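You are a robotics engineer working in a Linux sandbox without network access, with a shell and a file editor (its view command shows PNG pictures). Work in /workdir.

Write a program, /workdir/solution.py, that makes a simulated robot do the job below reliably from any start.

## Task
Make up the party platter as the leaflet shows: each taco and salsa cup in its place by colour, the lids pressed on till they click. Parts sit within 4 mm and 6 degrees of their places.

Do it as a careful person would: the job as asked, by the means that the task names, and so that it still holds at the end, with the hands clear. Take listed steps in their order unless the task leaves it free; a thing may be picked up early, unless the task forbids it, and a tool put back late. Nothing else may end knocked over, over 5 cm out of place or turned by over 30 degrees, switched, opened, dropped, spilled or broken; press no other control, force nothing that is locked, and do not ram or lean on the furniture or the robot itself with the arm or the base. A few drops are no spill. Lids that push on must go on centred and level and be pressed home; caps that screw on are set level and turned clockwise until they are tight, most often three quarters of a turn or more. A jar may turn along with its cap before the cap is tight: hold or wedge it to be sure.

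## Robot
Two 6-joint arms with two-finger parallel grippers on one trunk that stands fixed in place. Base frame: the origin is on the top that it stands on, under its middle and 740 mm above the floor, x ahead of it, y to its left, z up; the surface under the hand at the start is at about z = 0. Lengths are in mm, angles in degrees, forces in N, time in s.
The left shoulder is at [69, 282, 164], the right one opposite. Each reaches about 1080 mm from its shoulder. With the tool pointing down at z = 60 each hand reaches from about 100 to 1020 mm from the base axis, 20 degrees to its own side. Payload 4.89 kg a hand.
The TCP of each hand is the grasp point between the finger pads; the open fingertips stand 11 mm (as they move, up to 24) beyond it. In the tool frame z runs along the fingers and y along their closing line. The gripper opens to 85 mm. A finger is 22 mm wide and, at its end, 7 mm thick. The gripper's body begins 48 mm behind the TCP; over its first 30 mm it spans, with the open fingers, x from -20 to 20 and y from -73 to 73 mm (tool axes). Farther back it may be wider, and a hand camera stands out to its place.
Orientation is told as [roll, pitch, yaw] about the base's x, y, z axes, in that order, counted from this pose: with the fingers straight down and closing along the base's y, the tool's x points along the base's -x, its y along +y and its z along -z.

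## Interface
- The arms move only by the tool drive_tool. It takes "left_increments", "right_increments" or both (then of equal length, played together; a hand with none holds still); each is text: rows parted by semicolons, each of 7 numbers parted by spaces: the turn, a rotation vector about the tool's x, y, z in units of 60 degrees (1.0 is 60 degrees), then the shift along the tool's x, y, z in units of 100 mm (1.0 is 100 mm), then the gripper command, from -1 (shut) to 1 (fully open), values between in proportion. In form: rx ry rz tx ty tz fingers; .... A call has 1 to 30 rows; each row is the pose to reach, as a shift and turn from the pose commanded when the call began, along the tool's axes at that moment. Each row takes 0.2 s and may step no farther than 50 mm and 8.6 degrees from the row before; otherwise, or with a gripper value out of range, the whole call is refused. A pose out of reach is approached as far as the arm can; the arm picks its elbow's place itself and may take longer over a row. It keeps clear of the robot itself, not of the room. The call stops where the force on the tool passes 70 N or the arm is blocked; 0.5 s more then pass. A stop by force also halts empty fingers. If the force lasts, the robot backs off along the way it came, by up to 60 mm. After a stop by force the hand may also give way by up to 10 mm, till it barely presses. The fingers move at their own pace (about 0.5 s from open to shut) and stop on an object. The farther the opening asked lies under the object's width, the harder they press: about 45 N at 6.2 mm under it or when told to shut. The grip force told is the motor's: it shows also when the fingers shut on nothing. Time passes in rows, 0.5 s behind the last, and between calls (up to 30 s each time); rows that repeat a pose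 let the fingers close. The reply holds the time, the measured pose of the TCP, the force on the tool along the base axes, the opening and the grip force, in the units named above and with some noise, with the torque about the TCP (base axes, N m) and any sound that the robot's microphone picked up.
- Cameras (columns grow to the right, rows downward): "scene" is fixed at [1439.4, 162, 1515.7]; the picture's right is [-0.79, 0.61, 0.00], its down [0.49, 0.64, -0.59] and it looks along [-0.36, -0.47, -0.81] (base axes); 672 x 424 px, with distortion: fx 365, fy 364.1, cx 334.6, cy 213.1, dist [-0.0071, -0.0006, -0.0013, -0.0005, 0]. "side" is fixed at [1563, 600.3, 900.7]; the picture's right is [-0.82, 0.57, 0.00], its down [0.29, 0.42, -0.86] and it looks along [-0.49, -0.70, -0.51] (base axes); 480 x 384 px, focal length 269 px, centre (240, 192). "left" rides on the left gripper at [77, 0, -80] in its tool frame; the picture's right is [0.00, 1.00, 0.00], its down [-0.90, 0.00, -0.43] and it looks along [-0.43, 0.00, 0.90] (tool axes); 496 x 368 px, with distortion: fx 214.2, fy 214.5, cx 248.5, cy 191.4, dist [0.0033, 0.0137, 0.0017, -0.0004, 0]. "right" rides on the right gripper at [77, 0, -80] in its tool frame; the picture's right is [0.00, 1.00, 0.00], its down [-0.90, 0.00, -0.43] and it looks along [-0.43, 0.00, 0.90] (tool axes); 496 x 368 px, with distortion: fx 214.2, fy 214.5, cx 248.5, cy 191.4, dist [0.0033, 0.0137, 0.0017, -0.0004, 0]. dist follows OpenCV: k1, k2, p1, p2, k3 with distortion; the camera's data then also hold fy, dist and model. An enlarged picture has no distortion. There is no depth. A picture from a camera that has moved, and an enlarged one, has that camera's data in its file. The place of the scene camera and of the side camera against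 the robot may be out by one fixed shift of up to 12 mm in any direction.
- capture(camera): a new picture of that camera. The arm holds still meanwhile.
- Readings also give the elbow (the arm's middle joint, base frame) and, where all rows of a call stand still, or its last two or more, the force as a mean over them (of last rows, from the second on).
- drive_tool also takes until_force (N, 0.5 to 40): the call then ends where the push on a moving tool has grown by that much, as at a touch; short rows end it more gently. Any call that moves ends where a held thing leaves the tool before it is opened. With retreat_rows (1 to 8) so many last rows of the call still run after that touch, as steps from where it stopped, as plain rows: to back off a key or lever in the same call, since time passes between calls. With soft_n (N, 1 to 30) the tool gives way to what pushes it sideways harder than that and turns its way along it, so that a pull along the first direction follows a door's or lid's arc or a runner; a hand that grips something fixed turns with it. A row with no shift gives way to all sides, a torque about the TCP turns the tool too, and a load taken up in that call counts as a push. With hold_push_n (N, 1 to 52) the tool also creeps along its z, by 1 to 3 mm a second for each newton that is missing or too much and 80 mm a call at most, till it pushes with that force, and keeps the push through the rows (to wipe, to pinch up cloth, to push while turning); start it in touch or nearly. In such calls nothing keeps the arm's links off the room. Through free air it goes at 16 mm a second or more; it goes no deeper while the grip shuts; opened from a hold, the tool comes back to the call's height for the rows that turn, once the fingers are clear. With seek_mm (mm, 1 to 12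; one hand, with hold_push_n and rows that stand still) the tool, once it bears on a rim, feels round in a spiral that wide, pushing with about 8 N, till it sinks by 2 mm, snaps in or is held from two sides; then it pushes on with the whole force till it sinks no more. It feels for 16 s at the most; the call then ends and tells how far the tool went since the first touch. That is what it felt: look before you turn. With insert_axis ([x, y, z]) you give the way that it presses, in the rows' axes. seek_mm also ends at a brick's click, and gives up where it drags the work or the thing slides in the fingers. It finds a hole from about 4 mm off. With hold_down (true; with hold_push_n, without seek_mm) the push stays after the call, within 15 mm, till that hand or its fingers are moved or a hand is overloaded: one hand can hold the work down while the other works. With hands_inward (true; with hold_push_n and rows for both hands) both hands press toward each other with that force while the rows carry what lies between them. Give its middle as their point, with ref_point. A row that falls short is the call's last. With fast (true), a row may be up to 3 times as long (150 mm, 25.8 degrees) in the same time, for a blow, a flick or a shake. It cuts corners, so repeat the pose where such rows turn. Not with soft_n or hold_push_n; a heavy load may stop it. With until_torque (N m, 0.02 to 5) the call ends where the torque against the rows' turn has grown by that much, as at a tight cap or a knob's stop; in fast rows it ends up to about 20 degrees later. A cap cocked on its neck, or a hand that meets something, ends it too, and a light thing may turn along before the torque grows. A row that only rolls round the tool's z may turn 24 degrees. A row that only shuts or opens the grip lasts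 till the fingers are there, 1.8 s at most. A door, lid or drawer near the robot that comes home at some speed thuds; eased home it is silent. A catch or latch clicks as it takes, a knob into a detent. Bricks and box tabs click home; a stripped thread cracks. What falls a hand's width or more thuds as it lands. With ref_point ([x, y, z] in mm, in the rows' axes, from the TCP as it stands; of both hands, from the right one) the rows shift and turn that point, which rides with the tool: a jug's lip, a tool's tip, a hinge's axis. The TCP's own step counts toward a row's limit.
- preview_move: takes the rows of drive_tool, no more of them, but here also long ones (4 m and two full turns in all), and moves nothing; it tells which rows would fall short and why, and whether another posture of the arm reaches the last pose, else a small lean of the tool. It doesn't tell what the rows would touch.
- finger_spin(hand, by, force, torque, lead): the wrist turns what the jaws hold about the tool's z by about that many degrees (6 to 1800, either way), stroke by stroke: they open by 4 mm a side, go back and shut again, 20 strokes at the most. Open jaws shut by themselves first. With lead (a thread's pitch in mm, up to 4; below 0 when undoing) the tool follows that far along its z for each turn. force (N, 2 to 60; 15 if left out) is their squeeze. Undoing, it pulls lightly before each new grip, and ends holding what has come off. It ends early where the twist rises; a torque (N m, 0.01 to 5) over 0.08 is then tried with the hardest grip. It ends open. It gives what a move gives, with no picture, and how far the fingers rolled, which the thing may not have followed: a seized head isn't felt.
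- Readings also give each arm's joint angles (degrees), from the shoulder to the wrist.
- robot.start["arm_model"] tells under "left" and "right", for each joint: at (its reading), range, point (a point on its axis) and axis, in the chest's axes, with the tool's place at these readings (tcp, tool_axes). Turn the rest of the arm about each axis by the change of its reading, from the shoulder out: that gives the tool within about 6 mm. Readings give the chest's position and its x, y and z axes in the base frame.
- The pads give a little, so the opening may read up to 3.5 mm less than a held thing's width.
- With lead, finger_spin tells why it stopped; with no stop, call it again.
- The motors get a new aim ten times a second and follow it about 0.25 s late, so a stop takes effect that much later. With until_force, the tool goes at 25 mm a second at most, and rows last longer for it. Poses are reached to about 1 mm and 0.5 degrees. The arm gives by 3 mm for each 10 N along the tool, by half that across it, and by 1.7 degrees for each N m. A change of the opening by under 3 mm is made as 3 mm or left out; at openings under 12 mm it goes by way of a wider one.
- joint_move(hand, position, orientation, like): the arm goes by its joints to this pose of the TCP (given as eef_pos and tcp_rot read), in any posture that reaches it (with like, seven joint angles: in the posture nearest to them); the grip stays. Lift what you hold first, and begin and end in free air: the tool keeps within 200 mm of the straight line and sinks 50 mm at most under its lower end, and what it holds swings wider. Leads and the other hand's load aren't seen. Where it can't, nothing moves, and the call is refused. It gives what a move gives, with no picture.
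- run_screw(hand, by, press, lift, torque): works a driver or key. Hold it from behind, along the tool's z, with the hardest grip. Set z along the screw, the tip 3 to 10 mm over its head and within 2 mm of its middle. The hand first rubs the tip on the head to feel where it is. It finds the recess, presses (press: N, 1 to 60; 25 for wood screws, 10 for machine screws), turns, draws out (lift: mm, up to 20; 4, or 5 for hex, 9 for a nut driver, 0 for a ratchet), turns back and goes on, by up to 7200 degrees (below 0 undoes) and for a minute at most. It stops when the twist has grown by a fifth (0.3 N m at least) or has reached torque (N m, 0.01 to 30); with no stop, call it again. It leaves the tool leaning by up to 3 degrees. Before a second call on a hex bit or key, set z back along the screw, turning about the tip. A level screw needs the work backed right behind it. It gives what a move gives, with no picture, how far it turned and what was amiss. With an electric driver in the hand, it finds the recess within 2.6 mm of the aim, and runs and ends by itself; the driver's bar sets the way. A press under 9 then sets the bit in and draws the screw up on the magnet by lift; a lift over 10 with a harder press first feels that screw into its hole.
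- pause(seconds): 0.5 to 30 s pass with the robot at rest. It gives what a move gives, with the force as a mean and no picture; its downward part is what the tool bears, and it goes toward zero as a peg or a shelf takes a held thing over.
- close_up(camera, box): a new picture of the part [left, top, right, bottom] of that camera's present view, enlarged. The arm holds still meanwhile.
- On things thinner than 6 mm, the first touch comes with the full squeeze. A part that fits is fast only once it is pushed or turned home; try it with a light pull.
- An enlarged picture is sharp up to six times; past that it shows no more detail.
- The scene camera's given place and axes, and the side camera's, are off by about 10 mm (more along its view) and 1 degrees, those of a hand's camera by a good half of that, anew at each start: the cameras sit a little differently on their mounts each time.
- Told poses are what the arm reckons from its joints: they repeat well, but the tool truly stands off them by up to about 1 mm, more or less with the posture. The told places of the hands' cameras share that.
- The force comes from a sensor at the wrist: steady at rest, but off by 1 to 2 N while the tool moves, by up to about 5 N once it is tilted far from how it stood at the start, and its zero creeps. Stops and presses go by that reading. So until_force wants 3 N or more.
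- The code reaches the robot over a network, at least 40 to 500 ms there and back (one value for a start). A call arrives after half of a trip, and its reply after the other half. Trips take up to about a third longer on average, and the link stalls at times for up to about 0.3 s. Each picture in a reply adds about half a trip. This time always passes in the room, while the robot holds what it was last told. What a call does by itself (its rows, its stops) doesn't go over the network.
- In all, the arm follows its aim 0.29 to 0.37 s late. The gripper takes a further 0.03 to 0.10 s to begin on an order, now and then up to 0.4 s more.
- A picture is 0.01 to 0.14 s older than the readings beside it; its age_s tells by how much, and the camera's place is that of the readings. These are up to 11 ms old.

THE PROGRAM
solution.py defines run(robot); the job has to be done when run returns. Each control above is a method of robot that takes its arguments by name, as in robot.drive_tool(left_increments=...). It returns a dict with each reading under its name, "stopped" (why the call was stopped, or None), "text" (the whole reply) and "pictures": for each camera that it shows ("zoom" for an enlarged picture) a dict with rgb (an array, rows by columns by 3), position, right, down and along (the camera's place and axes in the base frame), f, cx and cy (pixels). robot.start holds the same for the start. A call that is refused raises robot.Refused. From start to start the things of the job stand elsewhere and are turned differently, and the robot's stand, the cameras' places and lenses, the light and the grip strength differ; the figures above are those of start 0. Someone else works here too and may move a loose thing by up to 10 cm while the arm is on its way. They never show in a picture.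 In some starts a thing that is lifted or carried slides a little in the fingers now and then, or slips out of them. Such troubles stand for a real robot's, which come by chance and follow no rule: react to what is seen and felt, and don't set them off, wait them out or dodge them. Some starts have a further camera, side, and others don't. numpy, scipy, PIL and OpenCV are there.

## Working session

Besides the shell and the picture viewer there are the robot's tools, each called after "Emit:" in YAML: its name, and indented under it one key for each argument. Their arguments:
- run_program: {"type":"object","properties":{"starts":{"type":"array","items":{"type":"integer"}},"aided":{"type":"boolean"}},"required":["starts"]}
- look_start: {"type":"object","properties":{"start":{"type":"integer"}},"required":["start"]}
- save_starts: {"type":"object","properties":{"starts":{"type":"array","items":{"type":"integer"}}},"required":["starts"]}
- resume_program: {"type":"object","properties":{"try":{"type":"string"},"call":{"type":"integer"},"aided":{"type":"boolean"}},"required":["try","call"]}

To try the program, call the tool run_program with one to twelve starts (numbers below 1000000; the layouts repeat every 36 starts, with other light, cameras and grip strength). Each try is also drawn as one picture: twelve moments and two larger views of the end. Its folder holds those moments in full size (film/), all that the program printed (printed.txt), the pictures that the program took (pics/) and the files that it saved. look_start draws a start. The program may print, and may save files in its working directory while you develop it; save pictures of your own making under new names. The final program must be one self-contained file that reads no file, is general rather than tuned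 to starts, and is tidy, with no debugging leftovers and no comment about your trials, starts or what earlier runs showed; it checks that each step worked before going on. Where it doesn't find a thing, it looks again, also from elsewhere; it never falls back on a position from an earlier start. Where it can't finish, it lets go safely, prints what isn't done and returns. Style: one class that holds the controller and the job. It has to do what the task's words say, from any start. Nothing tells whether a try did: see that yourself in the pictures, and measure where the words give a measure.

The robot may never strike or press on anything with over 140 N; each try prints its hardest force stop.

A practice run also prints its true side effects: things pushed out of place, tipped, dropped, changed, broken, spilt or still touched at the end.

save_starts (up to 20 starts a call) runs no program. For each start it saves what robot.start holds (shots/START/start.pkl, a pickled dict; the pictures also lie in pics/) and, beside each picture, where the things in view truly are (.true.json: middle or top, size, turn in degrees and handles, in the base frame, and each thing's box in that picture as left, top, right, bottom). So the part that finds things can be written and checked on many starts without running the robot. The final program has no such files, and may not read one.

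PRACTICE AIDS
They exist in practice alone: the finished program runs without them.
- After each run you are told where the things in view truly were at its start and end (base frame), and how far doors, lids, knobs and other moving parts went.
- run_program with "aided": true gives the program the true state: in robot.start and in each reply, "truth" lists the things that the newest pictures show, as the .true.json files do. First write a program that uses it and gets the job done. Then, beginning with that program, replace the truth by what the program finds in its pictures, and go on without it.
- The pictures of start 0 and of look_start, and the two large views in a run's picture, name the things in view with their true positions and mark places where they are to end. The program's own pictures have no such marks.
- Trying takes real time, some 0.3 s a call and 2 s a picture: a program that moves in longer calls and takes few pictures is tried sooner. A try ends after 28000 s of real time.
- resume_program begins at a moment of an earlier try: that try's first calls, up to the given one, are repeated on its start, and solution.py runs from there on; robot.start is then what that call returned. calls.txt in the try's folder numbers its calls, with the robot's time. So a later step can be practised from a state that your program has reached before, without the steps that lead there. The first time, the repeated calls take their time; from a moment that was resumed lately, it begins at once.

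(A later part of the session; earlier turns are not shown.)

Emit:
run_program:
  starts: [200,201,203,205,212,215]

```text
start 200: the program ran to its end; ended at 498 s after 286 calls; force stops 0; side effects: none; picture: runs/050_start200/film.png
truly, at the start (base frame, mm): party platter middle [493.0, -69.0, 37.0], turned 88.0 degrees; yellow taco middle [397.0, -371.0, 43.0], turned 178.0 degrees; purple taco middle [538.0, 235.0, 43.0], turned 178.0 degrees; red taco middle [418.0, 239.0, 43.0], turned 178.0 degrees; yellow taco middle [517.0, -375.0, 43.0], turned 178.0 degrees; purple taco middle [457.0, -373.0, 43.0], turned 178.0 degrees; red taco middle [478.0, 237.0, 43.0], turned 178.0 degrees; red salsa cup middle [620.0, -407.0, 29.0], turned 99.0 degrees; green salsa cup middle [655.0, -136.0, 29.0], turned -37.0 degrees; white salsa cup middle [690.0, -228.0, 29.0], turned 118.0 degrees; cup lid middle [669.0, 71.0, 18.0], turned 52.0 degrees; cup lid middle [637.0, 163.0, 18.0], turned -176.0 degrees; cup lid middle [543.0, 400.0, 6.0], turned 0.0 degrees; taco rail middle [478.0, 237.0, 34.0], turned 178.0 degrees; green prep board middle [433.0, -67.0, 6.0], turned 88.0 degrees; loose red shirt middle [378.0, 497.0, 44.0], its own corners (two of the hem, then the upper outer ends) [[473.0, 507.0, 5.0], [368.0, 478.0, 2.0], [458.0, 627.0, 12.0], [448.0, 438.0, 1.0]], the middle of its top edge [267.0, 530.0, 5.0], 12% lying open
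truly, at the end (base frame, mm): party platter middle [493.0, -69.0, 37.0], turned 88.0 degrees; yellow taco middle [444.0, -217.0, 50.0], turned 88.0 degrees; purple taco middle [452.0, 23.0, 50.0], turned 88.0 degrees; red taco middle [455.0, 83.0, 50.0], turned 88.0 degrees; yellow taco middle [451.0, -37.0, 50.0], turned 88.0 degrees; purple taco middle [446.0, -157.0, 50.0], turned 88.0 degrees; red taco middle [448.0, -96.0, 50.0], turned 88.0 degrees; red salsa cup middle [554.0, -172.0, 36.0], turned 97.0 degrees; green salsa cup middle [557.0, -72.0, 36.0], turned -39.0 degrees; white salsa cup middle [561.0, 29.0, 36.0], turned 116.0 degrees; cup lid middle [554.0, -172.0, 53.0], turned 50.0 degrees; cup lid middle [557.0, -72.0, 53.0], turned -178.0 degrees; cup lid middle [561.0, 29.0, 53.0], turned 41.0 degrees; taco rail middle [457.0, -373.0, 34.0], turned 178.0 degrees; loose red shirt middle [378.0, 497.0, 44.0], its own corners (two of the hem, then the upper outer ends) [[473.0, 507.0, 5.0], [368.0, 478.0, 2.0], [458.0, 627.0, 12.0], [448.0, 438.0, 1.0]], the middle of its top edge [267.0, 530.0, 5.0], 12% lying open; green prep board middle [433.0, -67.0, 6.0], turned 88.0 degrees
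The platter is made up.

start 201: the program ran to its end; ended at 461 s after 298 calls; force stops 0; side effects: none; picture: runs/050_start201/film.png
truly, at the start (base frame, mm): party platter middle [498.0, -64.0, 37.0], turned 89.0 degrees; yellow taco middle [349.0, -384.0, 41.0], turned 14.0 degrees; purple taco middle [538.0, 240.0, 43.0], turned 179.0 degrees; red taco middle [418.0, 242.0, 43.0], turned 179.0 degrees; yellow taco middle [528.0, -369.0, 43.0], turned 179.0 degrees; purple taco middle [468.0, -368.0, 43.0], turned 179.0 degrees; red taco middle [478.0, 241.0, 43.0], turned 179.0 degrees; red salsa cup middle [644.0, -424.0, 29.0], turned -3.0 degrees; green salsa cup middle [676.0, -180.0, 29.0], turned 90.0 degrees; white salsa cup middle [658.0, -256.0, 29.0], turned 34.0 degrees; cup lid middle [680.0, 53.0, 18.0], turned -32.0 degrees; cup lid middle [662.0, 178.0, 18.0], turned 89.0 degrees; cup lid middle [637.0, 311.0, 18.0], turned 86.0 degrees; taco rail middle [468.0, -368.0, 34.0], turned 179.0 degrees; taco rail middle [478.0, 241.0, 34.0], turned 179.0 degrees; green prep board middle [438.0, -63.0, 6.0], turned 89.0 degrees
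truly, at the end (base frame, mm): party platter middle [498.0, -64.0, 37.0], turned 89.0 degrees; yellow taco middle [455.0, -34.0, 50.0], turned 88.0 degrees; purple taco middle [457.0, 27.0, 50.0], turned 89.0 degrees; red taco middle [458.0, 88.0, 50.0], turned 89.0 degrees; yellow taco middle [452.0, -212.0, 50.0], turned 89.0 degrees; purple taco middle [455.0, -152.0, 50.0], turned 89.0 degrees; red taco middle [455.0, -93.0, 50.0], turned 89.0 degrees; red salsa cup middle [562.0, -165.0, 36.0], turned -3.0 degrees; green salsa cup middle [564.0, -65.0, 36.0], turned 89.0 degrees; white salsa cup middle [565.0, 35.0, 36.0], turned 32.0 degrees; cup lid middle [562.0, -165.0, 53.0], turned -33.0 degrees; cup lid middle [564.0, -65.0, 53.0], turned 121.0 degrees; cup lid middle [565.0, 35.0, 53.0], turned 129.0 degrees; taco rail middle [468.0, -368.0, 34.0], turned 179.0 degrees; loose red shirt middle [378.0, 497.0, 44.0], its own corners (two of the hem, then the upper outer ends) [[473.0, 506.0, 5.0], [368.0, 478.0, 2.0], [459.0, 626.0, 12.0], [448.0, 437.0, 1.0]], the middle of its top edge [267.0, 530.0, 5.0], 12% lying open; green prep board middle [438.0, -63.0, 6.0], turned 89.0 degrees
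Moving the lid: it slipped out of the fingers
The platter is made up.

start 203: the program ran to its end; ended at 476 s after 289 calls; force stops 0; side effects: none; picture: runs/050_start203/film.png
truly, at the start (base frame, mm): party platter middle [499.0, -70.0, 37.0], turned 90.0 degrees; yellow taco middle [414.0, -375.0, 43.0], turned 180.0 degrees; purple taco middle [534.0, 235.0, 43.0], turned 180.0 degrees; red taco middle [414.0, 235.0, 43.0], turned 180.0 degrees; yellow taco middle [534.0, -375.0, 43.0], turned 180.0 degrees; purple taco middle [474.0, -375.0, 43.0], turned 180.0 degrees; red taco middle [474.0, 235.0, 43.0], turned 180.0 degrees; red salsa cup middle [701.0, -344.0, 29.0], turned -161.0 degrees; green salsa cup middle [668.0, -125.0, 29.0], turned 55.0 degrees; white salsa cup middle [675.0, -264.0, 29.0], turned 89.0 degrees; cup lid middle [692.0, 46.0, 18.0], turned -121.0 degrees; cup lid middle [635.0, 187.0, 18.0], turned -25.0 degrees; cup lid middle [685.0, 283.0, 18.0], turned 133.0 degrees; green prep board middle [439.0, -70.0, 6.0], turned 90.0 degrees; platter leaflet middle [272.0, -70.0, 145.0], turned 90.0 degrees; taco rail middle [474.0, -375.0, 34.0], turned 180.0 degrees
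truly, at the end (base frame, mm): party platter middle [499.0, -70.0, 37.0], turned 90.0 degrees; yellow taco middle [456.0, -221.0, 50.0], turned 90.0 degrees; purple taco middle [455.0, 20.0, 50.0], turned 90.0 degrees; red taco middle [457.0, 80.0, 50.0], turned 90.0 degrees; yellow taco middle [456.0, -41.0, 50.0], turned 90.0 degrees; purple taco middle [454.0, -160.0, 50.0], turned 90.0 degrees; red taco middle [456.0, -100.0, 50.0], turned 90.0 degrees; red salsa cup middle [564.0, -170.0, 36.0], turned -162.0 degrees; green salsa cup middle [564.0, -72.0, 36.0], turned 57.0 degrees; white salsa cup middle [565.0, 29.0, 36.0], turned 88.0 degrees; cup lid middle [564.0, -170.0, 53.0], turned -121.0 degrees; cup lid middle [564.0, -72.0, 53.0], turned -26.0 degrees; cup lid middle [565.0, 29.0, 53.0], turned 178.0 degrees; taco rail middle [474.0, -375.0, 34.0], turned 180.0 degrees; loose red shirt middle [378.0, 497.0, 44.0], its own corners (two of the hem, then the upper outer ends) [[473.0, 506.0, 5.0], [368.0, 478.0, 2.0], [459.0, 626.0, 12.0], [448.0, 437.0, 1.0]], the middle of its top edge [267.0, 530.0, 5.0], 12% lying open; green prep board middle [439.0, -70.0, 6.0], turned 90.0 degrees
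The platter is made up.

start 205: the program ran to its end; ended at 480 s after 301 calls; force stops 0; side effects: none; picture: runs/050_start205/film.png
truly, at the start (base frame, mm): party platter middle [500.0, -70.0, 37.0], turned 90.0 degrees; yellow taco middle [415.0, -375.0, 43.0], turned 180.0 degrees; purple taco middle [535.0, 235.0, 43.0], turned 180.0 degrees; red taco middle [415.0, 235.0, 43.0], turned 180.0 degrees; yellow taco middle [535.0, -375.0, 43.0], turned 180.0 degrees; purple taco middle [475.0, -375.0, 43.0], turned 180.0 degrees; red taco middle [475.0, 235.0, 43.0], turned 180.0 degrees; red salsa cup middle [709.0, -400.0, 29.0], turned -36.0 degrees; green salsa cup middle [706.0, -191.0, 29.0], turned 153.0 degrees; white salsa cup middle [615.0, -358.0, 29.0], turned 88.0 degrees; cup lid middle [707.0, 18.0, 18.0], turned 70.0 degrees; cup lid middle [660.0, 175.0, 18.0], turned 90.0 degrees; cup lid middle [700.0, 278.0, 18.0], turned 62.0 degrees; taco rail middle [475.0, 235.0, 34.0], turned 180.0 degrees; loose red shirt middle [378.0, 497.0, 44.0], its own corners (two of the hem, then the upper outer ends) [[473.0, 506.0, 5.0], [368.0, 478.0, 2.0], [459.0, 626.0, 12.0], [448.0, 437.0, 1.0]], the middle of its top edge [267.0, 530.0, 5.0], 12% lying open; green prep board middle [440.0, -70.0, 6.0], turned 90.0 degrees
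truly, at the end (base frame, mm): party platter middle [500.0, -70.0, 37.0], turned 90.0 degrees; yellow taco middle [457.0, -221.0, 50.0], turned 91.0 degrees; purple taco middle [456.0, 19.0, 50.0], turned 90.0 degrees; red taco middle [457.0, 79.0, 50.0], turned 90.0 degrees; yellow taco middle [457.0, -41.0, 50.0], turned 90.0 degrees; purple taco middle [457.0, -161.0, 50.0], turned 90.0 degrees; red taco middle [457.0, -101.0, 50.0], turned 90.0 degrees; red salsa cup middle [565.0, -170.0, 36.0], turned -36.0 degrees; green salsa cup middle [566.0, -71.0, 36.0], turned 153.0 degrees; white salsa cup middle [566.0, 29.0, 36.0], turned 88.0 degrees; cup lid middle [565.0, -170.0, 53.0], turned 70.0 degrees; cup lid middle [566.0, -71.0, 53.0], turned 46.0 degrees; cup lid middle [566.0, 29.0, 53.0], turned 17.0 degrees; taco rail middle [475.0, -375.0, 34.0], turned 180.0 degrees; loose red shirt middle [378.0, 497.0, 44.0], its own corners (two of the hem, then the upper outer ends) [[473.0, 506.0, 5.0], [368.0, 478.0, 2.0], [459.0, 626.0, 12.0], [448.0, 437.0, 1.0]], the middle of its top edge [267.0, 530.0, 5.0], 12% lying open; green prep board middle [440.0, -70.0, 6.0], turned 90.0 degrees
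The platter is made up.

start 212: the program ran to its end; ended at 615 s after 303 calls; force stops 0; side effects: none; picture: runs/050_start212/film.png
truly, at the start (base frame, mm): party platter middle [489.0, -80.0, 37.0], turned 89.0 degrees; yellow taco middle [397.0, -383.0, 43.0], turned 179.0 degrees; purple taco middle [531.0, 224.0, 43.0], turned 179.0 degrees; red taco middle [411.0, 227.0, 43.0], turned 179.0 degrees; yellow taco middle [517.0, -385.0, 43.0], turned 179.0 degrees; purple taco middle [457.0, -384.0, 43.0], turned 179.0 degrees; red taco middle [471.0, 226.0, 43.0], turned 179.0 degrees; red salsa cup middle [727.0, -448.0, 22.0], turned -80.0 degrees; green salsa cup middle [680.0, -192.0, 29.0], turned 124.0 degrees; white salsa cup middle [643.0, -328.0, 29.0], turned 89.0 degrees; cup lid middle [664.0, -33.0, 18.0], turned -49.0 degrees; cup lid middle [674.0, 66.0, 18.0], turned 50.0 degrees; cup lid middle [656.0, 247.0, 18.0], turned 89.0 degrees; taco rail middle [471.0, 226.0, 34.0], turned 179.0 degrees; green prep board middle [429.0, -78.0, 6.0], turned 89.0 degrees; platter leaflet middle [262.0, -75.0, 145.0], turned 89.0 degrees
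truly, at the end (base frame, mm): party platter middle [489.0, -80.0, 37.0], turned 89.0 degrees; yellow taco middle [443.0, -229.0, 50.0], turned 89.0 degrees; purple taco middle [447.0, 12.0, 50.0], turned 89.0 degrees; red taco middle [449.0, 71.0, 50.0], turned 89.0 degrees; yellow taco middle [447.0, -49.0, 50.0], turned 89.0 degrees; purple taco middle [444.0, -169.0, 50.0], turned 89.0 degrees; red taco middle [445.0, -109.0, 50.0], turned 89.0 degrees; red salsa cup middle [551.0, -181.0, 36.0], turned 158.0 degrees; green salsa cup middle [554.0, -82.0, 36.0], turned 123.0 degrees; white salsa cup middle [556.0, 18.0, 36.0], turned 88.0 degrees; cup lid middle [551.0, -181.0, 53.0], turned -50.0 degrees; cup lid middle [554.0, -82.0, 53.0], turned 48.0 degrees; cup lid middle [556.0, 18.0, 53.0], turned 133.0 degrees; taco rail middle [457.0, -384.0, 34.0], turned 179.0 degrees; loose red shirt middle [378.0, 497.0, 44.0], its own corners (two of the hem, then the upper outer ends) [[473.0, 507.0, 5.0], [368.0, 478.0, 2.0], [458.0, 627.0, 12.0], [448.0, 438.0, 1.0]], the middle of its top edge [267.0, 530.0, 5.0], 12% lying open; green prep board middle [429.0, -78.0, 6.0], turned 89.0 degrees
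The platter is made up.

start 215: the program ran to its end; ended at 472 s after 296 calls; force stops 0; side effects: none; picture: runs/050_start215/film.png
truly, at the start (base frame, mm): party platter middle [500.0, -70.0, 37.0], turned 90.0 degrees; yellow taco middle [352.0, -416.0, 41.0], turned 19.0 degrees; purple taco middle [535.0, 235.0, 43.0], turned -180.0 degrees; red taco middle [415.0, 235.0, 43.0], turned -180.0 degrees; yellow taco middle [535.0, -375.0, 43.0], turned -180.0 degrees; purple taco middle [475.0, -375.0, 43.0], turned -180.0 degrees; red taco middle [475.0, 235.0, 43.0], turned -180.0 degrees; red salsa cup middle [674.0, -452.0, 29.0], turned -98.0 degrees; green salsa cup middle [672.0, -210.0, 29.0], turned -111.0 degrees; white salsa cup middle [680.0, -360.0, 29.0], turned -83.0 degrees; cup lid middle [707.0, 43.0, 18.0], turned 177.0 degrees; cup lid middle [641.0, 192.0, 18.0], turned -46.0 degrees; cup lid middle [664.0, 310.0, 18.0], turned -83.0 degrees; green prep board middle [440.0, -70.0, 6.0], turned 90.0 degrees; taco rail middle [475.0, 235.0, 34.0], turned -180.0 degrees; taco rail middle [475.0, -375.0, 34.0], turned -180.0 degrees
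truly, at the end (base frame, mm): party platter middle [500.0, -70.0, 37.0], turned 90.0 degrees; yellow taco middle [457.0, -40.0, 50.0], turned 91.0 degrees; purple taco middle [456.0, 20.0, 50.0], turned 90.0 degrees; red taco middle [458.0, 80.0, 50.0], turned 90.0 degrees; yellow taco middle [457.0, -221.0, 50.0], turned 90.0 degrees; purple taco middle [458.0, -160.0, 50.0], turned 90.0 degrees; red taco middle [458.0, -101.0, 50.0], turned 90.0 degrees; red salsa cup middle [565.0, -170.0, 36.0], turned -98.0 degrees; green salsa cup middle [565.0, -70.0, 36.0], turned -111.0 degrees; white salsa cup middle [565.0, 30.0, 36.0], turned -82.0 degrees; cup lid middle [565.0, -170.0, 53.0], turned 177.0 degrees; cup lid middle [565.0, -70.0, 53.0], turned -101.0 degrees; cup lid middle [565.0, 30.0, 53.0], turned -128.0 degrees; taco rail middle [475.0, -375.0, 34.0], turned -180.0 degrees; loose red shirt middle [378.0, 497.0, 44.0], its own corners (two of the hem, then the upper outer ends) [[473.0, 507.0, 5.0], [368.0, 478.0, 2.0], [458.0, 627.0, 12.0], [448.0, 438.0, 1.0]], the middle of its top edge [267.0, 530.0, 5.0], 12% lying open; green prep board middle [440.0, -70.0, 6.0], turned 90.0 degrees
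Moving the lid: it slipped out of the fingers
The platter is made up.
```

```bash
cd /workdir && cat > dev/measure.py <<'EOF'
"""Largest offset of the true end positions from the places. Rows: start, platter x y yaw, 6 tacos (x y), 3 cups (x y)."""
import sys, numpy as np
for line in sys.stdin:
    v = np.array(line.split(), float); a = np.radians(v[3] - 90)
    R = np.array([[np.cos(a), -np.sin(a)], [np.sin(a), np.cos(a)]])
    p = (v[4:].reshape(-1, 2) - v[1:3]) @ R
    t, c = p[:6], p[6:]
    order = np.argsort(t[:, 1])
    dt = np.linalg.norm(t[order] - [(-43, y) for y in range(-150, 151, 60)], axis=1)
    dc = np.linalg.norm(c - [(64, y) for y in (-100, 0, 100)], axis=1)
    print(int(v[0]), ''.join('YPRYPR'[i] for i in order), 'tacos %.1f cups %.1f' % (dt.max(), dc.max()))
EOF
python3 dev/measure.py <<'EOF'
200 493 -69 88 444 -217 452 23 455 83 451 -37 446 -157 448 -96 554 -172 557 -72 561 29
201 498 -64 89 455 -34 457 27 458 88 452 -212 455 -152 455 -93 562 -165 564 -65 565 35
203 499 -70 90 456 -221 455 20 457 80 456 -41 454 -160 456 -100 564 -170 564 -72 565 29
205 500 -70 90 457 -221 456 19 457 79 457 -41 457 -161 457 -101 565 -170 566 -71 566 29
212 489 -80 89 443 -229 447 12 449 71 447 -49 444 -169 445 -109 551 -181 554 -82 556 18
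215 500 -70 90 457 -40 456 20 458 80 457 -221 458 -160 458 -101 565 -170 565 -70 565 30
EOF
```

```text
200 YPRYPR tacos 1.8 cups 1.0
201 YPRYPR tacos 2.0 cups 2.0
203 YPRYPR tacos 2.0 cups 2.2
205 YPRYPR tacos 1.4 cups 2.2
212 YPRYPR tacos 1.4 cups 1.5
215 YPRYPR tacos 1.4 cups 1.0
```

Emit:
run_program:
  starts: [216,221,226,227,230,232]

```text
start 216: the program ran to its end; ended at 498 s after 300 calls; force stops 0; side effects: none; picture: runs/051_start216/film.png
truly, at the start (base frame, mm): party platter middle [501.0, -56.0, 37.0], turned 89.0 degrees; yellow taco middle [337.0, -359.0, 41.0], turned 176.0 degrees; purple taco middle [542.0, 248.0, 43.0], turned 179.0 degrees; red taco middle [422.0, 251.0, 43.0], turned 179.0 degrees; yellow taco middle [530.0, -362.0, 43.0], turned 179.0 degrees; purple taco middle [470.0, -360.0, 43.0], turned 179.0 degrees; red taco middle [482.0, 249.0, 43.0], turned 179.0 degrees; red salsa cup middle [682.0, -428.0, 29.0], turned 86.0 degrees; green salsa cup middle [658.0, -219.0, 29.0], turned 89.0 degrees; white salsa cup middle [700.0, -296.0, 29.0], turned 38.0 degrees; cup lid middle [670.0, -11.0, 18.0], turned -107.0 degrees; cup lid middle [675.0, 161.0, 18.0], turned 34.0 degrees; cup lid middle [629.0, 273.0, 18.0], turned -75.0 degrees; taco rail middle [482.0, 249.0, 34.0], turned 179.0 degrees; green prep board middle [441.0, -55.0, 6.0], turned 89.0 degrees; platter leaflet middle [275.0, -52.0, 145.0], turned 89.0 degrees
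truly, at the end (base frame, mm): party platter middle [501.0, -56.0, 37.0], turned 89.0 degrees; yellow taco middle [458.0, -25.0, 50.0], turned 89.0 degrees; purple taco middle [459.0, 35.0, 50.0], turned 89.0 degrees; red taco middle [460.0, 95.0, 50.0], turned 89.0 degrees; yellow taco middle [456.0, -205.0, 50.0], turned 89.0 degrees; purple taco middle [455.0, -145.0, 50.0], turned 89.0 degrees; red taco middle [457.0, -85.0, 50.0], turned 89.0 degrees; red salsa cup middle [565.0, -157.0, 36.0], turned 84.0 degrees; green salsa cup middle [566.0, -57.0, 36.0], turned 88.0 degrees; white salsa cup middle [567.0, 43.0, 36.0], turned 36.0 degrees; cup lid middle [565.0, -157.0, 53.0], turned -108.0 degrees; cup lid middle [566.0, -57.0, 53.0], turned 77.0 degrees; cup lid middle [567.0, 43.0, 53.0], turned -33.0 degrees; taco rail middle [470.0, -360.0, 34.0], turned 179.0 degrees; loose red shirt middle [378.0, 497.0, 44.0], its own corners (two of the hem, then the upper outer ends) [[473.0, 507.0, 5.0], [368.0, 478.0, 2.0], [458.0, 627.0, 12.0], [448.0, 438.0, 1.0]], the middle of its top edge [267.0, 530.0, 5.0], 12% lying open; taco rail middle [482.0, 249.0, 34.0], turned 179.0 degrees
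The platter is made up.

start 221: the program ran to its end; ended at 499 s after 305 calls; force stops 0; side effects: none; picture: runs/051_start221/film.png
truly, at the start (base frame, mm): party platter middle [503.0, -79.0, 37.0], turned 90.0 degrees; yellow taco middle [416.0, -384.0, 43.0], turned 180.0 degrees; purple taco middle [540.0, 225.0, 43.0], turned 180.0 degrees; red taco middle [420.0, 226.0, 43.0], turned 180.0 degrees; yellow taco middle [536.0, -385.0, 43.0], turned 180.0 degrees; purple taco middle [476.0, -384.0, 43.0], turned 180.0 degrees; red taco middle [480.0, 226.0, 43.0], turned 180.0 degrees; red salsa cup middle [666.0, -424.0, 29.0], turned 172.0 degrees; green salsa cup middle [710.0, -168.0, 29.0], turned -128.0 degrees; white salsa cup middle [698.0, -311.0, 29.0], turned -94.0 degrees; cup lid middle [664.0, 80.0, 18.0], turned 90.0 degrees; cup lid middle [689.0, 164.0, 18.0], turned 158.0 degrees; cup lid middle [572.0, 420.0, 6.0], turned 179.0 degrees; taco rail middle [480.0, 226.0, 34.0], turned 180.0 degrees; loose red shirt middle [378.0, 497.0, 44.0], its own corners (two of the hem, then the upper outer ends) [[473.0, 507.0, 5.0], [368.0, 478.0, 2.0], [458.0, 627.0, 12.0], [448.0, 438.0, 1.0]], the middle of its top edge [267.0, 530.0, 5.0], 12% lying open; platter leaflet middle [276.0, -78.0, 145.0], turned 90.0 degrees
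truly, at the end (base frame, mm): party platter middle [503.0, -79.0, 37.0], turned 90.0 degrees; yellow taco middle [459.0, -228.0, 50.0], turned 90.0 degrees; purple taco middle [461.0, 11.0, 50.0], turned 90.0 degrees; red taco middle [461.0, 71.0, 50.0], turned 90.0 degrees; yellow taco middle [460.0, -49.0, 50.0], turned 89.0 degrees; purple taco middle [458.0, -168.0, 50.0], turned 90.0 degrees; red taco middle [459.0, -109.0, 50.0], turned 89.0 degrees; red salsa cup middle [568.0, -180.0, 36.0], turned 171.0 degrees; green salsa cup middle [568.0, -80.0, 36.0], turned -128.0 degrees; white salsa cup middle [569.0, 20.0, 36.0], turned -95.0 degrees; cup lid middle [568.0, -180.0, 53.0], turned 119.0 degrees; cup lid middle [568.0, -80.0, 53.0], turned -107.0 degrees; cup lid middle [569.0, 20.0, 53.0], turned -138.0 degrees; taco rail middle [476.0, -384.0, 34.0], turned 180.0 degrees; loose red shirt middle [378.0, 497.0, 44.0], its own corners (two of the hem, then the upper outer ends) [[473.0, 507.0, 5.0], [368.0, 478.0, 2.0], [458.0, 627.0, 12.0], [448.0, 438.0, 1.0]], the middle of its top edge [267.0, 530.0, 5.0], 12% lying open; green prep board middle [443.0, -79.0, 6.0], turned 90.0 degrees
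The platter is made up.

start 226: the program ran to its end; ended at 578 s after 313 calls; force stops 0; side effects: none; picture: runs/051_start226/film.png
truly, at the start (base frame, mm): party platter middle [494.0, -69.0, 37.0], turned 88.0 degrees; yellow taco middle [399.0, -371.0, 43.0], turned 178.0 degrees; purple taco middle [539.0, 235.0, 43.0], turned 178.0 degrees; red taco middle [420.0, 239.0, 43.0], turned 178.0 degrees; yellow taco middle [519.0, -375.0, 43.0], turned 178.0 degrees; purple taco middle [459.0, -373.0, 43.0], turned 178.0 degrees; red taco middle [479.0, 237.0, 43.0], turned 178.0 degrees; red salsa cup middle [643.0, -429.0, 29.0], turned -128.0 degrees; green salsa cup middle [659.0, -146.0, 29.0], turned 33.0 degrees; white salsa cup middle [729.0, -330.0, 22.0], turned 37.0 degrees; cup lid middle [702.0, 82.0, 18.0], turned -141.0 degrees; cup lid middle [616.0, 162.0, 18.0], turned -9.0 degrees; cup lid middle [634.0, 337.0, 13.0], turned -108.0 degrees; green prep board middle [434.0, -67.0, 6.0], turned 88.0 degrees; platter leaflet middle [268.0, -61.0, 145.0], turned 88.0 degrees; taco rail middle [459.0, -373.0, 34.0], turned 178.0 degrees
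truly, at the end (base frame, mm): party platter middle [494.0, -69.0, 37.0], turned 88.0 degrees; yellow taco middle [446.0, -217.0, 50.0], turned 88.0 degrees; purple taco middle [454.0, 24.0, 50.0], turned 88.0 degrees; red taco middle [457.0, 83.0, 50.0], turned 88.0 degrees; yellow taco middle [452.0, -37.0, 50.0], turned 88.0 degrees; purple taco middle [448.0, -157.0, 50.0], turned 88.0 degrees; red taco middle [449.0, -99.0, 50.0], turned 88.0 degrees; red salsa cup middle [557.0, -171.0, 36.0], turned -130.0 degrees; green salsa cup middle [560.0, -72.0, 36.0], turned 30.0 degrees; white salsa cup middle [563.0, 29.0, 36.0], turned -22.0 degrees; cup lid middle [557.0, -171.0, 53.0], turned -100.0 degrees; cup lid middle [560.0, -72.0, 53.0], turned -40.0 degrees; cup lid middle [563.0, 29.0, 53.0], turned -66.0 degrees; taco rail middle [459.0, -373.0, 34.0], turned 178.0 degrees; loose red shirt middle [378.0, 497.0, 44.0], its own corners (two of the hem, then the upper outer ends) [[473.0, 506.0, 5.0], [368.0, 478.0, 2.0], [459.0, 626.0, 12.0], [448.0, 437.0, 1.0]], the middle of its top edge [267.0, 530.0, 5.0], 12% lying open; green prep board middle [434.0, -67.0, 6.0], turned 88.0 degrees
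The platter is made up.

start 227: the program ran to its end; ended at 577 s after 310 calls; force stops 0; side effects: none; picture: runs/051_start227/film.png
truly, at the start (base frame, mm): party platter middle [496.0, -58.0, 37.0], turned 89.0 degrees; yellow taco middle [355.0, -399.0, 41.0], turned -173.0 degrees; purple taco middle [537.0, 246.0, 43.0], turned 179.0 degrees; red taco middle [417.0, 248.0, 43.0], turned 179.0 degrees; yellow taco middle [526.0, -364.0, 43.0], turned 179.0 degrees; purple taco middle [466.0, -363.0, 43.0], turned 179.0 degrees; red taco middle [477.0, 247.0, 43.0], turned 179.0 degrees; red salsa cup middle [683.0, -374.0, 29.0], turned -150.0 degrees; green salsa cup middle [686.0, -190.0, 29.0], turned 60.0 degrees; white salsa cup middle [670.0, -287.0, 29.0], turned -5.0 degrees; cup lid middle [693.0, 11.0, 18.0], turned 87.0 degrees; cup lid middle [693.0, 195.0, 18.0], turned 174.0 degrees; cup lid middle [635.0, 295.0, 18.0], turned 126.0 degrees; green prep board middle [436.0, -57.0, 6.0], turned 89.0 degrees; platter leaflet middle [270.0, -54.0, 145.0], turned 89.0 degrees; taco rail middle [477.0, 247.0, 34.0], turned 179.0 degrees
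truly, at the end (base frame, mm): party platter middle [496.0, -58.0, 37.0], turned 89.0 degrees; yellow taco middle [454.0, -29.0, 50.0], turned 89.0 degrees; purple taco middle [455.0, 34.0, 50.0], turned 89.0 degrees; red taco middle [456.0, 93.0, 50.0], turned 89.0 degrees; yellow taco middle [450.0, -207.0, 50.0], turned 89.0 degrees; purple taco middle [453.0, -146.0, 50.0], turned 89.0 degrees; red taco middle [453.0, -86.0, 50.0], turned 89.0 degrees; red salsa cup middle [560.0, -159.0, 36.0], turned -152.0 degrees; green salsa cup middle [562.0, -59.0, 36.0], turned 58.0 degrees; white salsa cup middle [564.0, 41.0, 36.0], turned -6.0 degrees; cup lid middle [560.0, -159.0, 53.0], turned 86.0 degrees; cup lid middle [562.0, -59.0, 53.0], turned 142.0 degrees; cup lid middle [564.0, 41.0, 53.0], turned 168.0 degrees; taco rail middle [467.0, -363.0, 34.0], turned 179.0 degrees; loose red shirt middle [378.0, 497.0, 44.0], its own corners (two of the hem, then the upper outer ends) [[473.0, 506.0, 5.0], [368.0, 478.0, 2.0], [459.0, 626.0, 12.0], [448.0, 437.0, 1.0]], the middle of its top edge [267.0, 530.0, 5.0], 12% lying open; taco rail middle [477.0, 247.0, 34.0], turned 179.0 degrees
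Moving the lid: it slipped out of the fingers
The platter is made up.

start 230: the program ran to its end; ended at 493 s after 291 calls; force stops 0; side effects: none; picture: runs/051_start230/film.png
truly, at the start (base frame, mm): party platter middle [496.0, -77.0, 37.0], turned 90.0 degrees; yellow taco middle [321.0, -365.0, 41.0], turned 179.0 degrees; purple taco middle [531.0, 228.0, 43.0], turned 180.0 degrees; red taco middle [411.0, 228.0, 43.0], turned 180.0 degrees; yellow taco middle [531.0, -382.0, 43.0], turned 180.0 degrees; purple taco middle [471.0, -382.0, 43.0], turned 180.0 degrees; red taco middle [471.0, 228.0, 43.0], turned 180.0 degrees; red salsa cup middle [658.0, -463.0, 29.0], turned 31.0 degrees; green salsa cup middle [656.0, -237.0, 29.0], turned 90.0 degrees; white salsa cup middle [674.0, -320.0, 29.0], turned -174.0 degrees; cup lid middle [694.0, 32.0, 18.0], turned 50.0 degrees; cup lid middle [637.0, 179.0, 18.0], turned -8.0 degrees; cup lid middle [637.0, 306.0, 18.0], turned -125.0 degrees; taco rail middle [471.0, 228.0, 34.0], turned 180.0 degrees; taco rail middle [471.0, -382.0, 34.0], turned 180.0 degrees; green prep board middle [436.0, -77.0, 6.0], turned 90.0 degrees
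truly, at the end (base frame, mm): party platter middle [496.0, -77.0, 37.0], turned 90.0 degrees; yellow taco middle [454.0, -47.0, 50.0], turned 90.0 degrees; purple taco middle [452.0, 12.0, 50.0], turned 90.0 degrees; red taco middle [453.0, 73.0, 50.0], turned 90.0 degrees; yellow taco middle [454.0, -228.0, 50.0], turned 90.0 degrees; purple taco middle [453.0, -168.0, 50.0], turned 90.0 degrees; red taco middle [453.0, -108.0, 50.0], turned 90.0 degrees; red salsa cup middle [561.0, -177.0, 36.0], turned 31.0 degrees; green salsa cup middle [560.0, -78.0, 36.0], turned 75.0 degrees; white salsa cup middle [561.0, 23.0, 36.0], turned -174.0 degrees; cup lid middle [561.0, -177.0, 53.0], turned 50.0 degrees; cup lid middle [560.0, -78.0, 53.0], turned -12.0 degrees; cup lid middle [561.0, 23.0, 53.0], turned 160.0 degrees; taco rail middle [471.0, -382.0, 34.0], turned 180.0 degrees; loose red shirt middle [378.0, 497.0, 44.0], its own corners (two of the hem, then the upper outer ends) [[473.0, 506.0, 5.0], [368.0, 478.0, 2.0], [459.0, 626.0, 12.0], [448.0, 437.0, 1.0]], the middle of its top edge [267.0, 530.0, 5.0], 12% lying open; green prep board middle [436.0, -77.0, 6.0], turned 90.0 degrees
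The platter is made up.

start 232: the program ran to its end; ended at 488 s after 284 calls; force stops 0; side effects: none; picture: runs/051_start232/film.png
truly, at the start (base frame, mm): party platter middle [497.0, -62.0, 37.0], turned 90.0 degrees; yellow taco middle [412.0, -367.0, 43.0], turned 180.0 degrees; purple taco middle [532.0, 243.0, 43.0], turned 180.0 degrees; red taco middle [412.0, 243.0, 43.0], turned 180.0 degrees; yellow taco middle [532.0, -367.0, 43.0], turned 180.0 degrees; purple taco middle [472.0, -367.0, 43.0], turned 180.0 degrees; red taco middle [472.0, 243.0, 43.0], turned 180.0 degrees; red salsa cup middle [617.0, -408.0, 29.0], turned -30.0 degrees; green salsa cup middle [680.0, -155.0, 29.0], turned 19.0 degrees; white salsa cup middle [700.0, -255.0, 29.0], turned -58.0 degrees; cup lid middle [662.0, 54.0, 18.0], turned 1.0 degrees; cup lid middle [626.0, 184.0, 18.0], turned 38.0 degrees; cup lid middle [679.0, 301.0, 18.0], turned -173.0 degrees; taco rail middle [472.0, 243.0, 34.0], turned 180.0 degrees; taco rail middle [472.0, -367.0, 34.0], turned 180.0 degrees; loose red shirt middle [378.0, 497.0, 44.0], its own corners (two of the hem, then the upper outer ends) [[473.0, 506.0, 5.0], [368.0, 478.0, 2.0], [459.0, 626.0, 12.0], [448.0, 437.0, 1.0]], the middle of its top edge [267.0, 530.0, 5.0], 12% lying open
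truly, at the end (base frame, mm): party platter middle [497.0, -62.0, 37.0], turned 90.0 degrees; yellow taco middle [454.0, -212.0, 50.0], turned 90.0 degrees; purple taco middle [454.0, 28.0, 50.0], turned 90.0 degrees; red taco middle [454.0, 87.0, 50.0], turned 90.0 degrees; yellow taco middle [453.0, -32.0, 50.0], turned 90.0 degrees; purple taco middle [453.0, -152.0, 50.0], turned 90.0 degrees; red taco middle [454.0, -91.0, 50.0], turned 90.0 degrees; red salsa cup middle [562.0, -161.0, 36.0], turned -30.0 degrees; green salsa cup middle [562.0, -61.0, 36.0], turned 19.0 degrees; white salsa cup middle [562.0, 39.0, 36.0], turned -58.0 degrees; cup lid middle [562.0, -161.0, 53.0], turned 1.0 degrees; cup lid middle [562.0, -61.0, 53.0], turned 38.0 degrees; cup lid middle [562.0, 39.0, 53.0], turned -128.0 degrees; taco rail middle [472.0, -367.0, 34.0], turned -180.0 degrees; loose red shirt middle [378.0, 497.0, 44.0], its own corners (two of the hem, then the upper outer ends) [[473.0, 506.0, 5.0], [368.0, 478.0, 2.0], [459.0, 626.0, 12.0], [448.0, 437.0, 1.0]], the middle of its top edge [267.0, 530.0, 5.0], 12% lying open; green prep board middle [437.0, -62.0, 6.0], turned 90.0 degrees
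The platter is made up.
```

```bash
cd /workdir && python3 dev/measure.py <<'EOF'
216 501 -56 89 458 -25 459 35 460 95 456 -205 455 -145 457 -85 565 -157 566 -57 567 43
221 503 -79 90 459 -228 461 11 461 71 460 -49 458 -168 459 -109 568 -180 568 -80 569 20
226 494 -69 88 446 -217 454 24 457 83 452 -37 448 -157 449 -99 557 -171 560 -72 563 29
227 496 -58 89 454 -29 455 34 456 93 450 -207 453 -146 453 -86 560 -159 562 -59 564 41
230 496 -77 90 454 -47 452 12 453 73 454 -228 453 -168 453 -108 561 -177 560 -78 561 23
232 497 -62 90 454 -212 454 28 454 87 453 -32 453 -152 454 -91 562 -161 562 -61 562 39
EOF
cmp solution.py runs/051_start232/solution.py && echo "solution.py is the tested file"; grep -n "#" solution.py | cut -c1-150
```

```text
216 YPRYPR tacos 1.5 cups 1.8
221 YPRYPR tacos 2.2 cups 2.2
226 YPRYPR tacos 1.8 cups 2.5
227 YPRYPR tacos 2.0 cups 2.3
230 YPRYPR tacos 1.4 cups 1.0
232 YPRYPR tacos 1.0 cups 1.4
solution.py is the tested file
159:# The platter and the station round it, from the platter's middle; heights are from the table.
178:SAFE_X, SAFE_Y = 170, -350  # well inside the board at the front and on the right, where the table ends too
180:# Tool poses over the station as x, y, z, yaw and pitch.
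186:# The same over a part.
188:# The same in the base frame.
194:# For each kind of part:
195:#   contours: its shapes, each with the tone that is bright inside it and its number of samples
196:#   body, block: the room that it takes up when carried and when standing
197:#   tilt, foot, level: its tilt and the height of its foot at rest, and the least tilt that counts as leaning
198:#   opening, width, squeeze, spare: the fingers' opening before, in and for the grip, and the room to leave under them
199:#   bearing, bite, low: where along its height the pads bear, how deep, and how far above that they are clear of it
200:#   yaws, rolls, leans: the turns that the tool may have against it
225:# The same for parts that have fallen over about their x. Such a taco is gripped from its fold to its rim.
234:PERCH_Z = 52  # height of the foot of a taco that has landed on top of a rail or the holder
235:SLIDING_TILT = 44  # at which a taco that is laid on the edge of a slot slides into it and stands up
237:# Tones: the weights of red, green and blue, whether they apply to logarithms, and the contrast of a fair edge.
245:UPPER_ARM = (220, 275, 320, 370), (47, 52, 59, 79)  # distances from the shoulder, and its radius there
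246:CELL = 1.5  # grid of a picture that is laid flat to look for parts
247:CREDIBLE, CERTAIN = 0.4, 0.55  # shares of an outline that pictures bear out
248:HOVER = 85  # distance from a grip at which the hand first stops to look
249:ATTEMPTS = 10  # moves for one place
268:        self.working = "left"  # the hand that has to be parked before the other one moves
273:    # Moving
301:            if parted:  # from something that the fingers only bore on
362:    # Room to move
496:    # Pictures
588:    # Fitting outlines to pictures
690:    # Finding the platter
776:    # Finding parts
803:            # Doubling the angles makes an edge count whichever side is the brighter.
949:    # Handling parts
964:            # A fallen part is hard to make out from close by.
1013:        # A clear lid is looked at in front of the platter, where the plain board shows through it.
1096:    # The job
1195:            except Exception as trouble:  # whatever it is, the hand still has to let go and draw back
```

View /workdir/runs/051_start227/film.png

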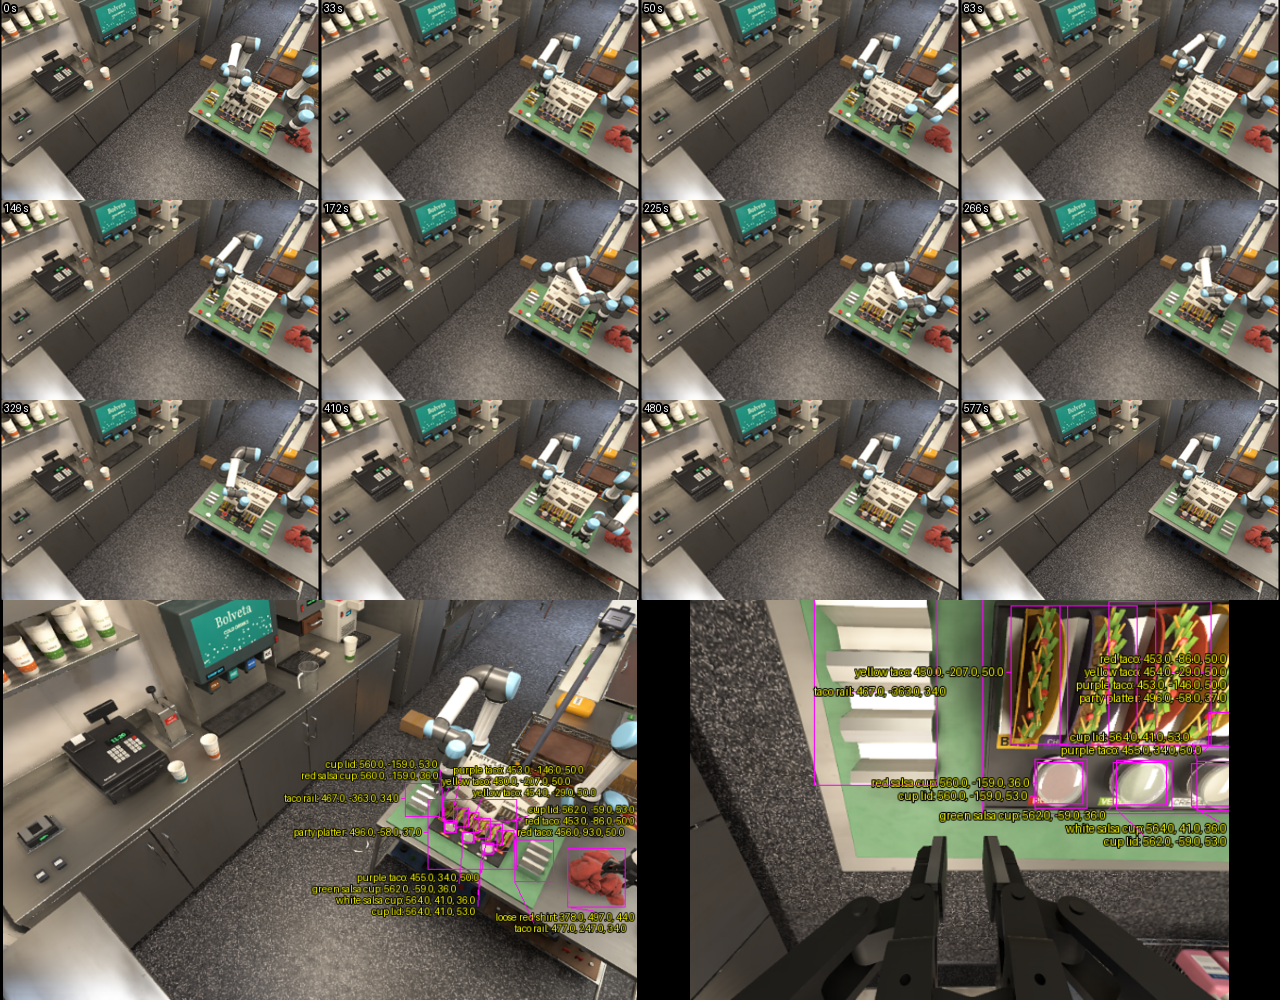

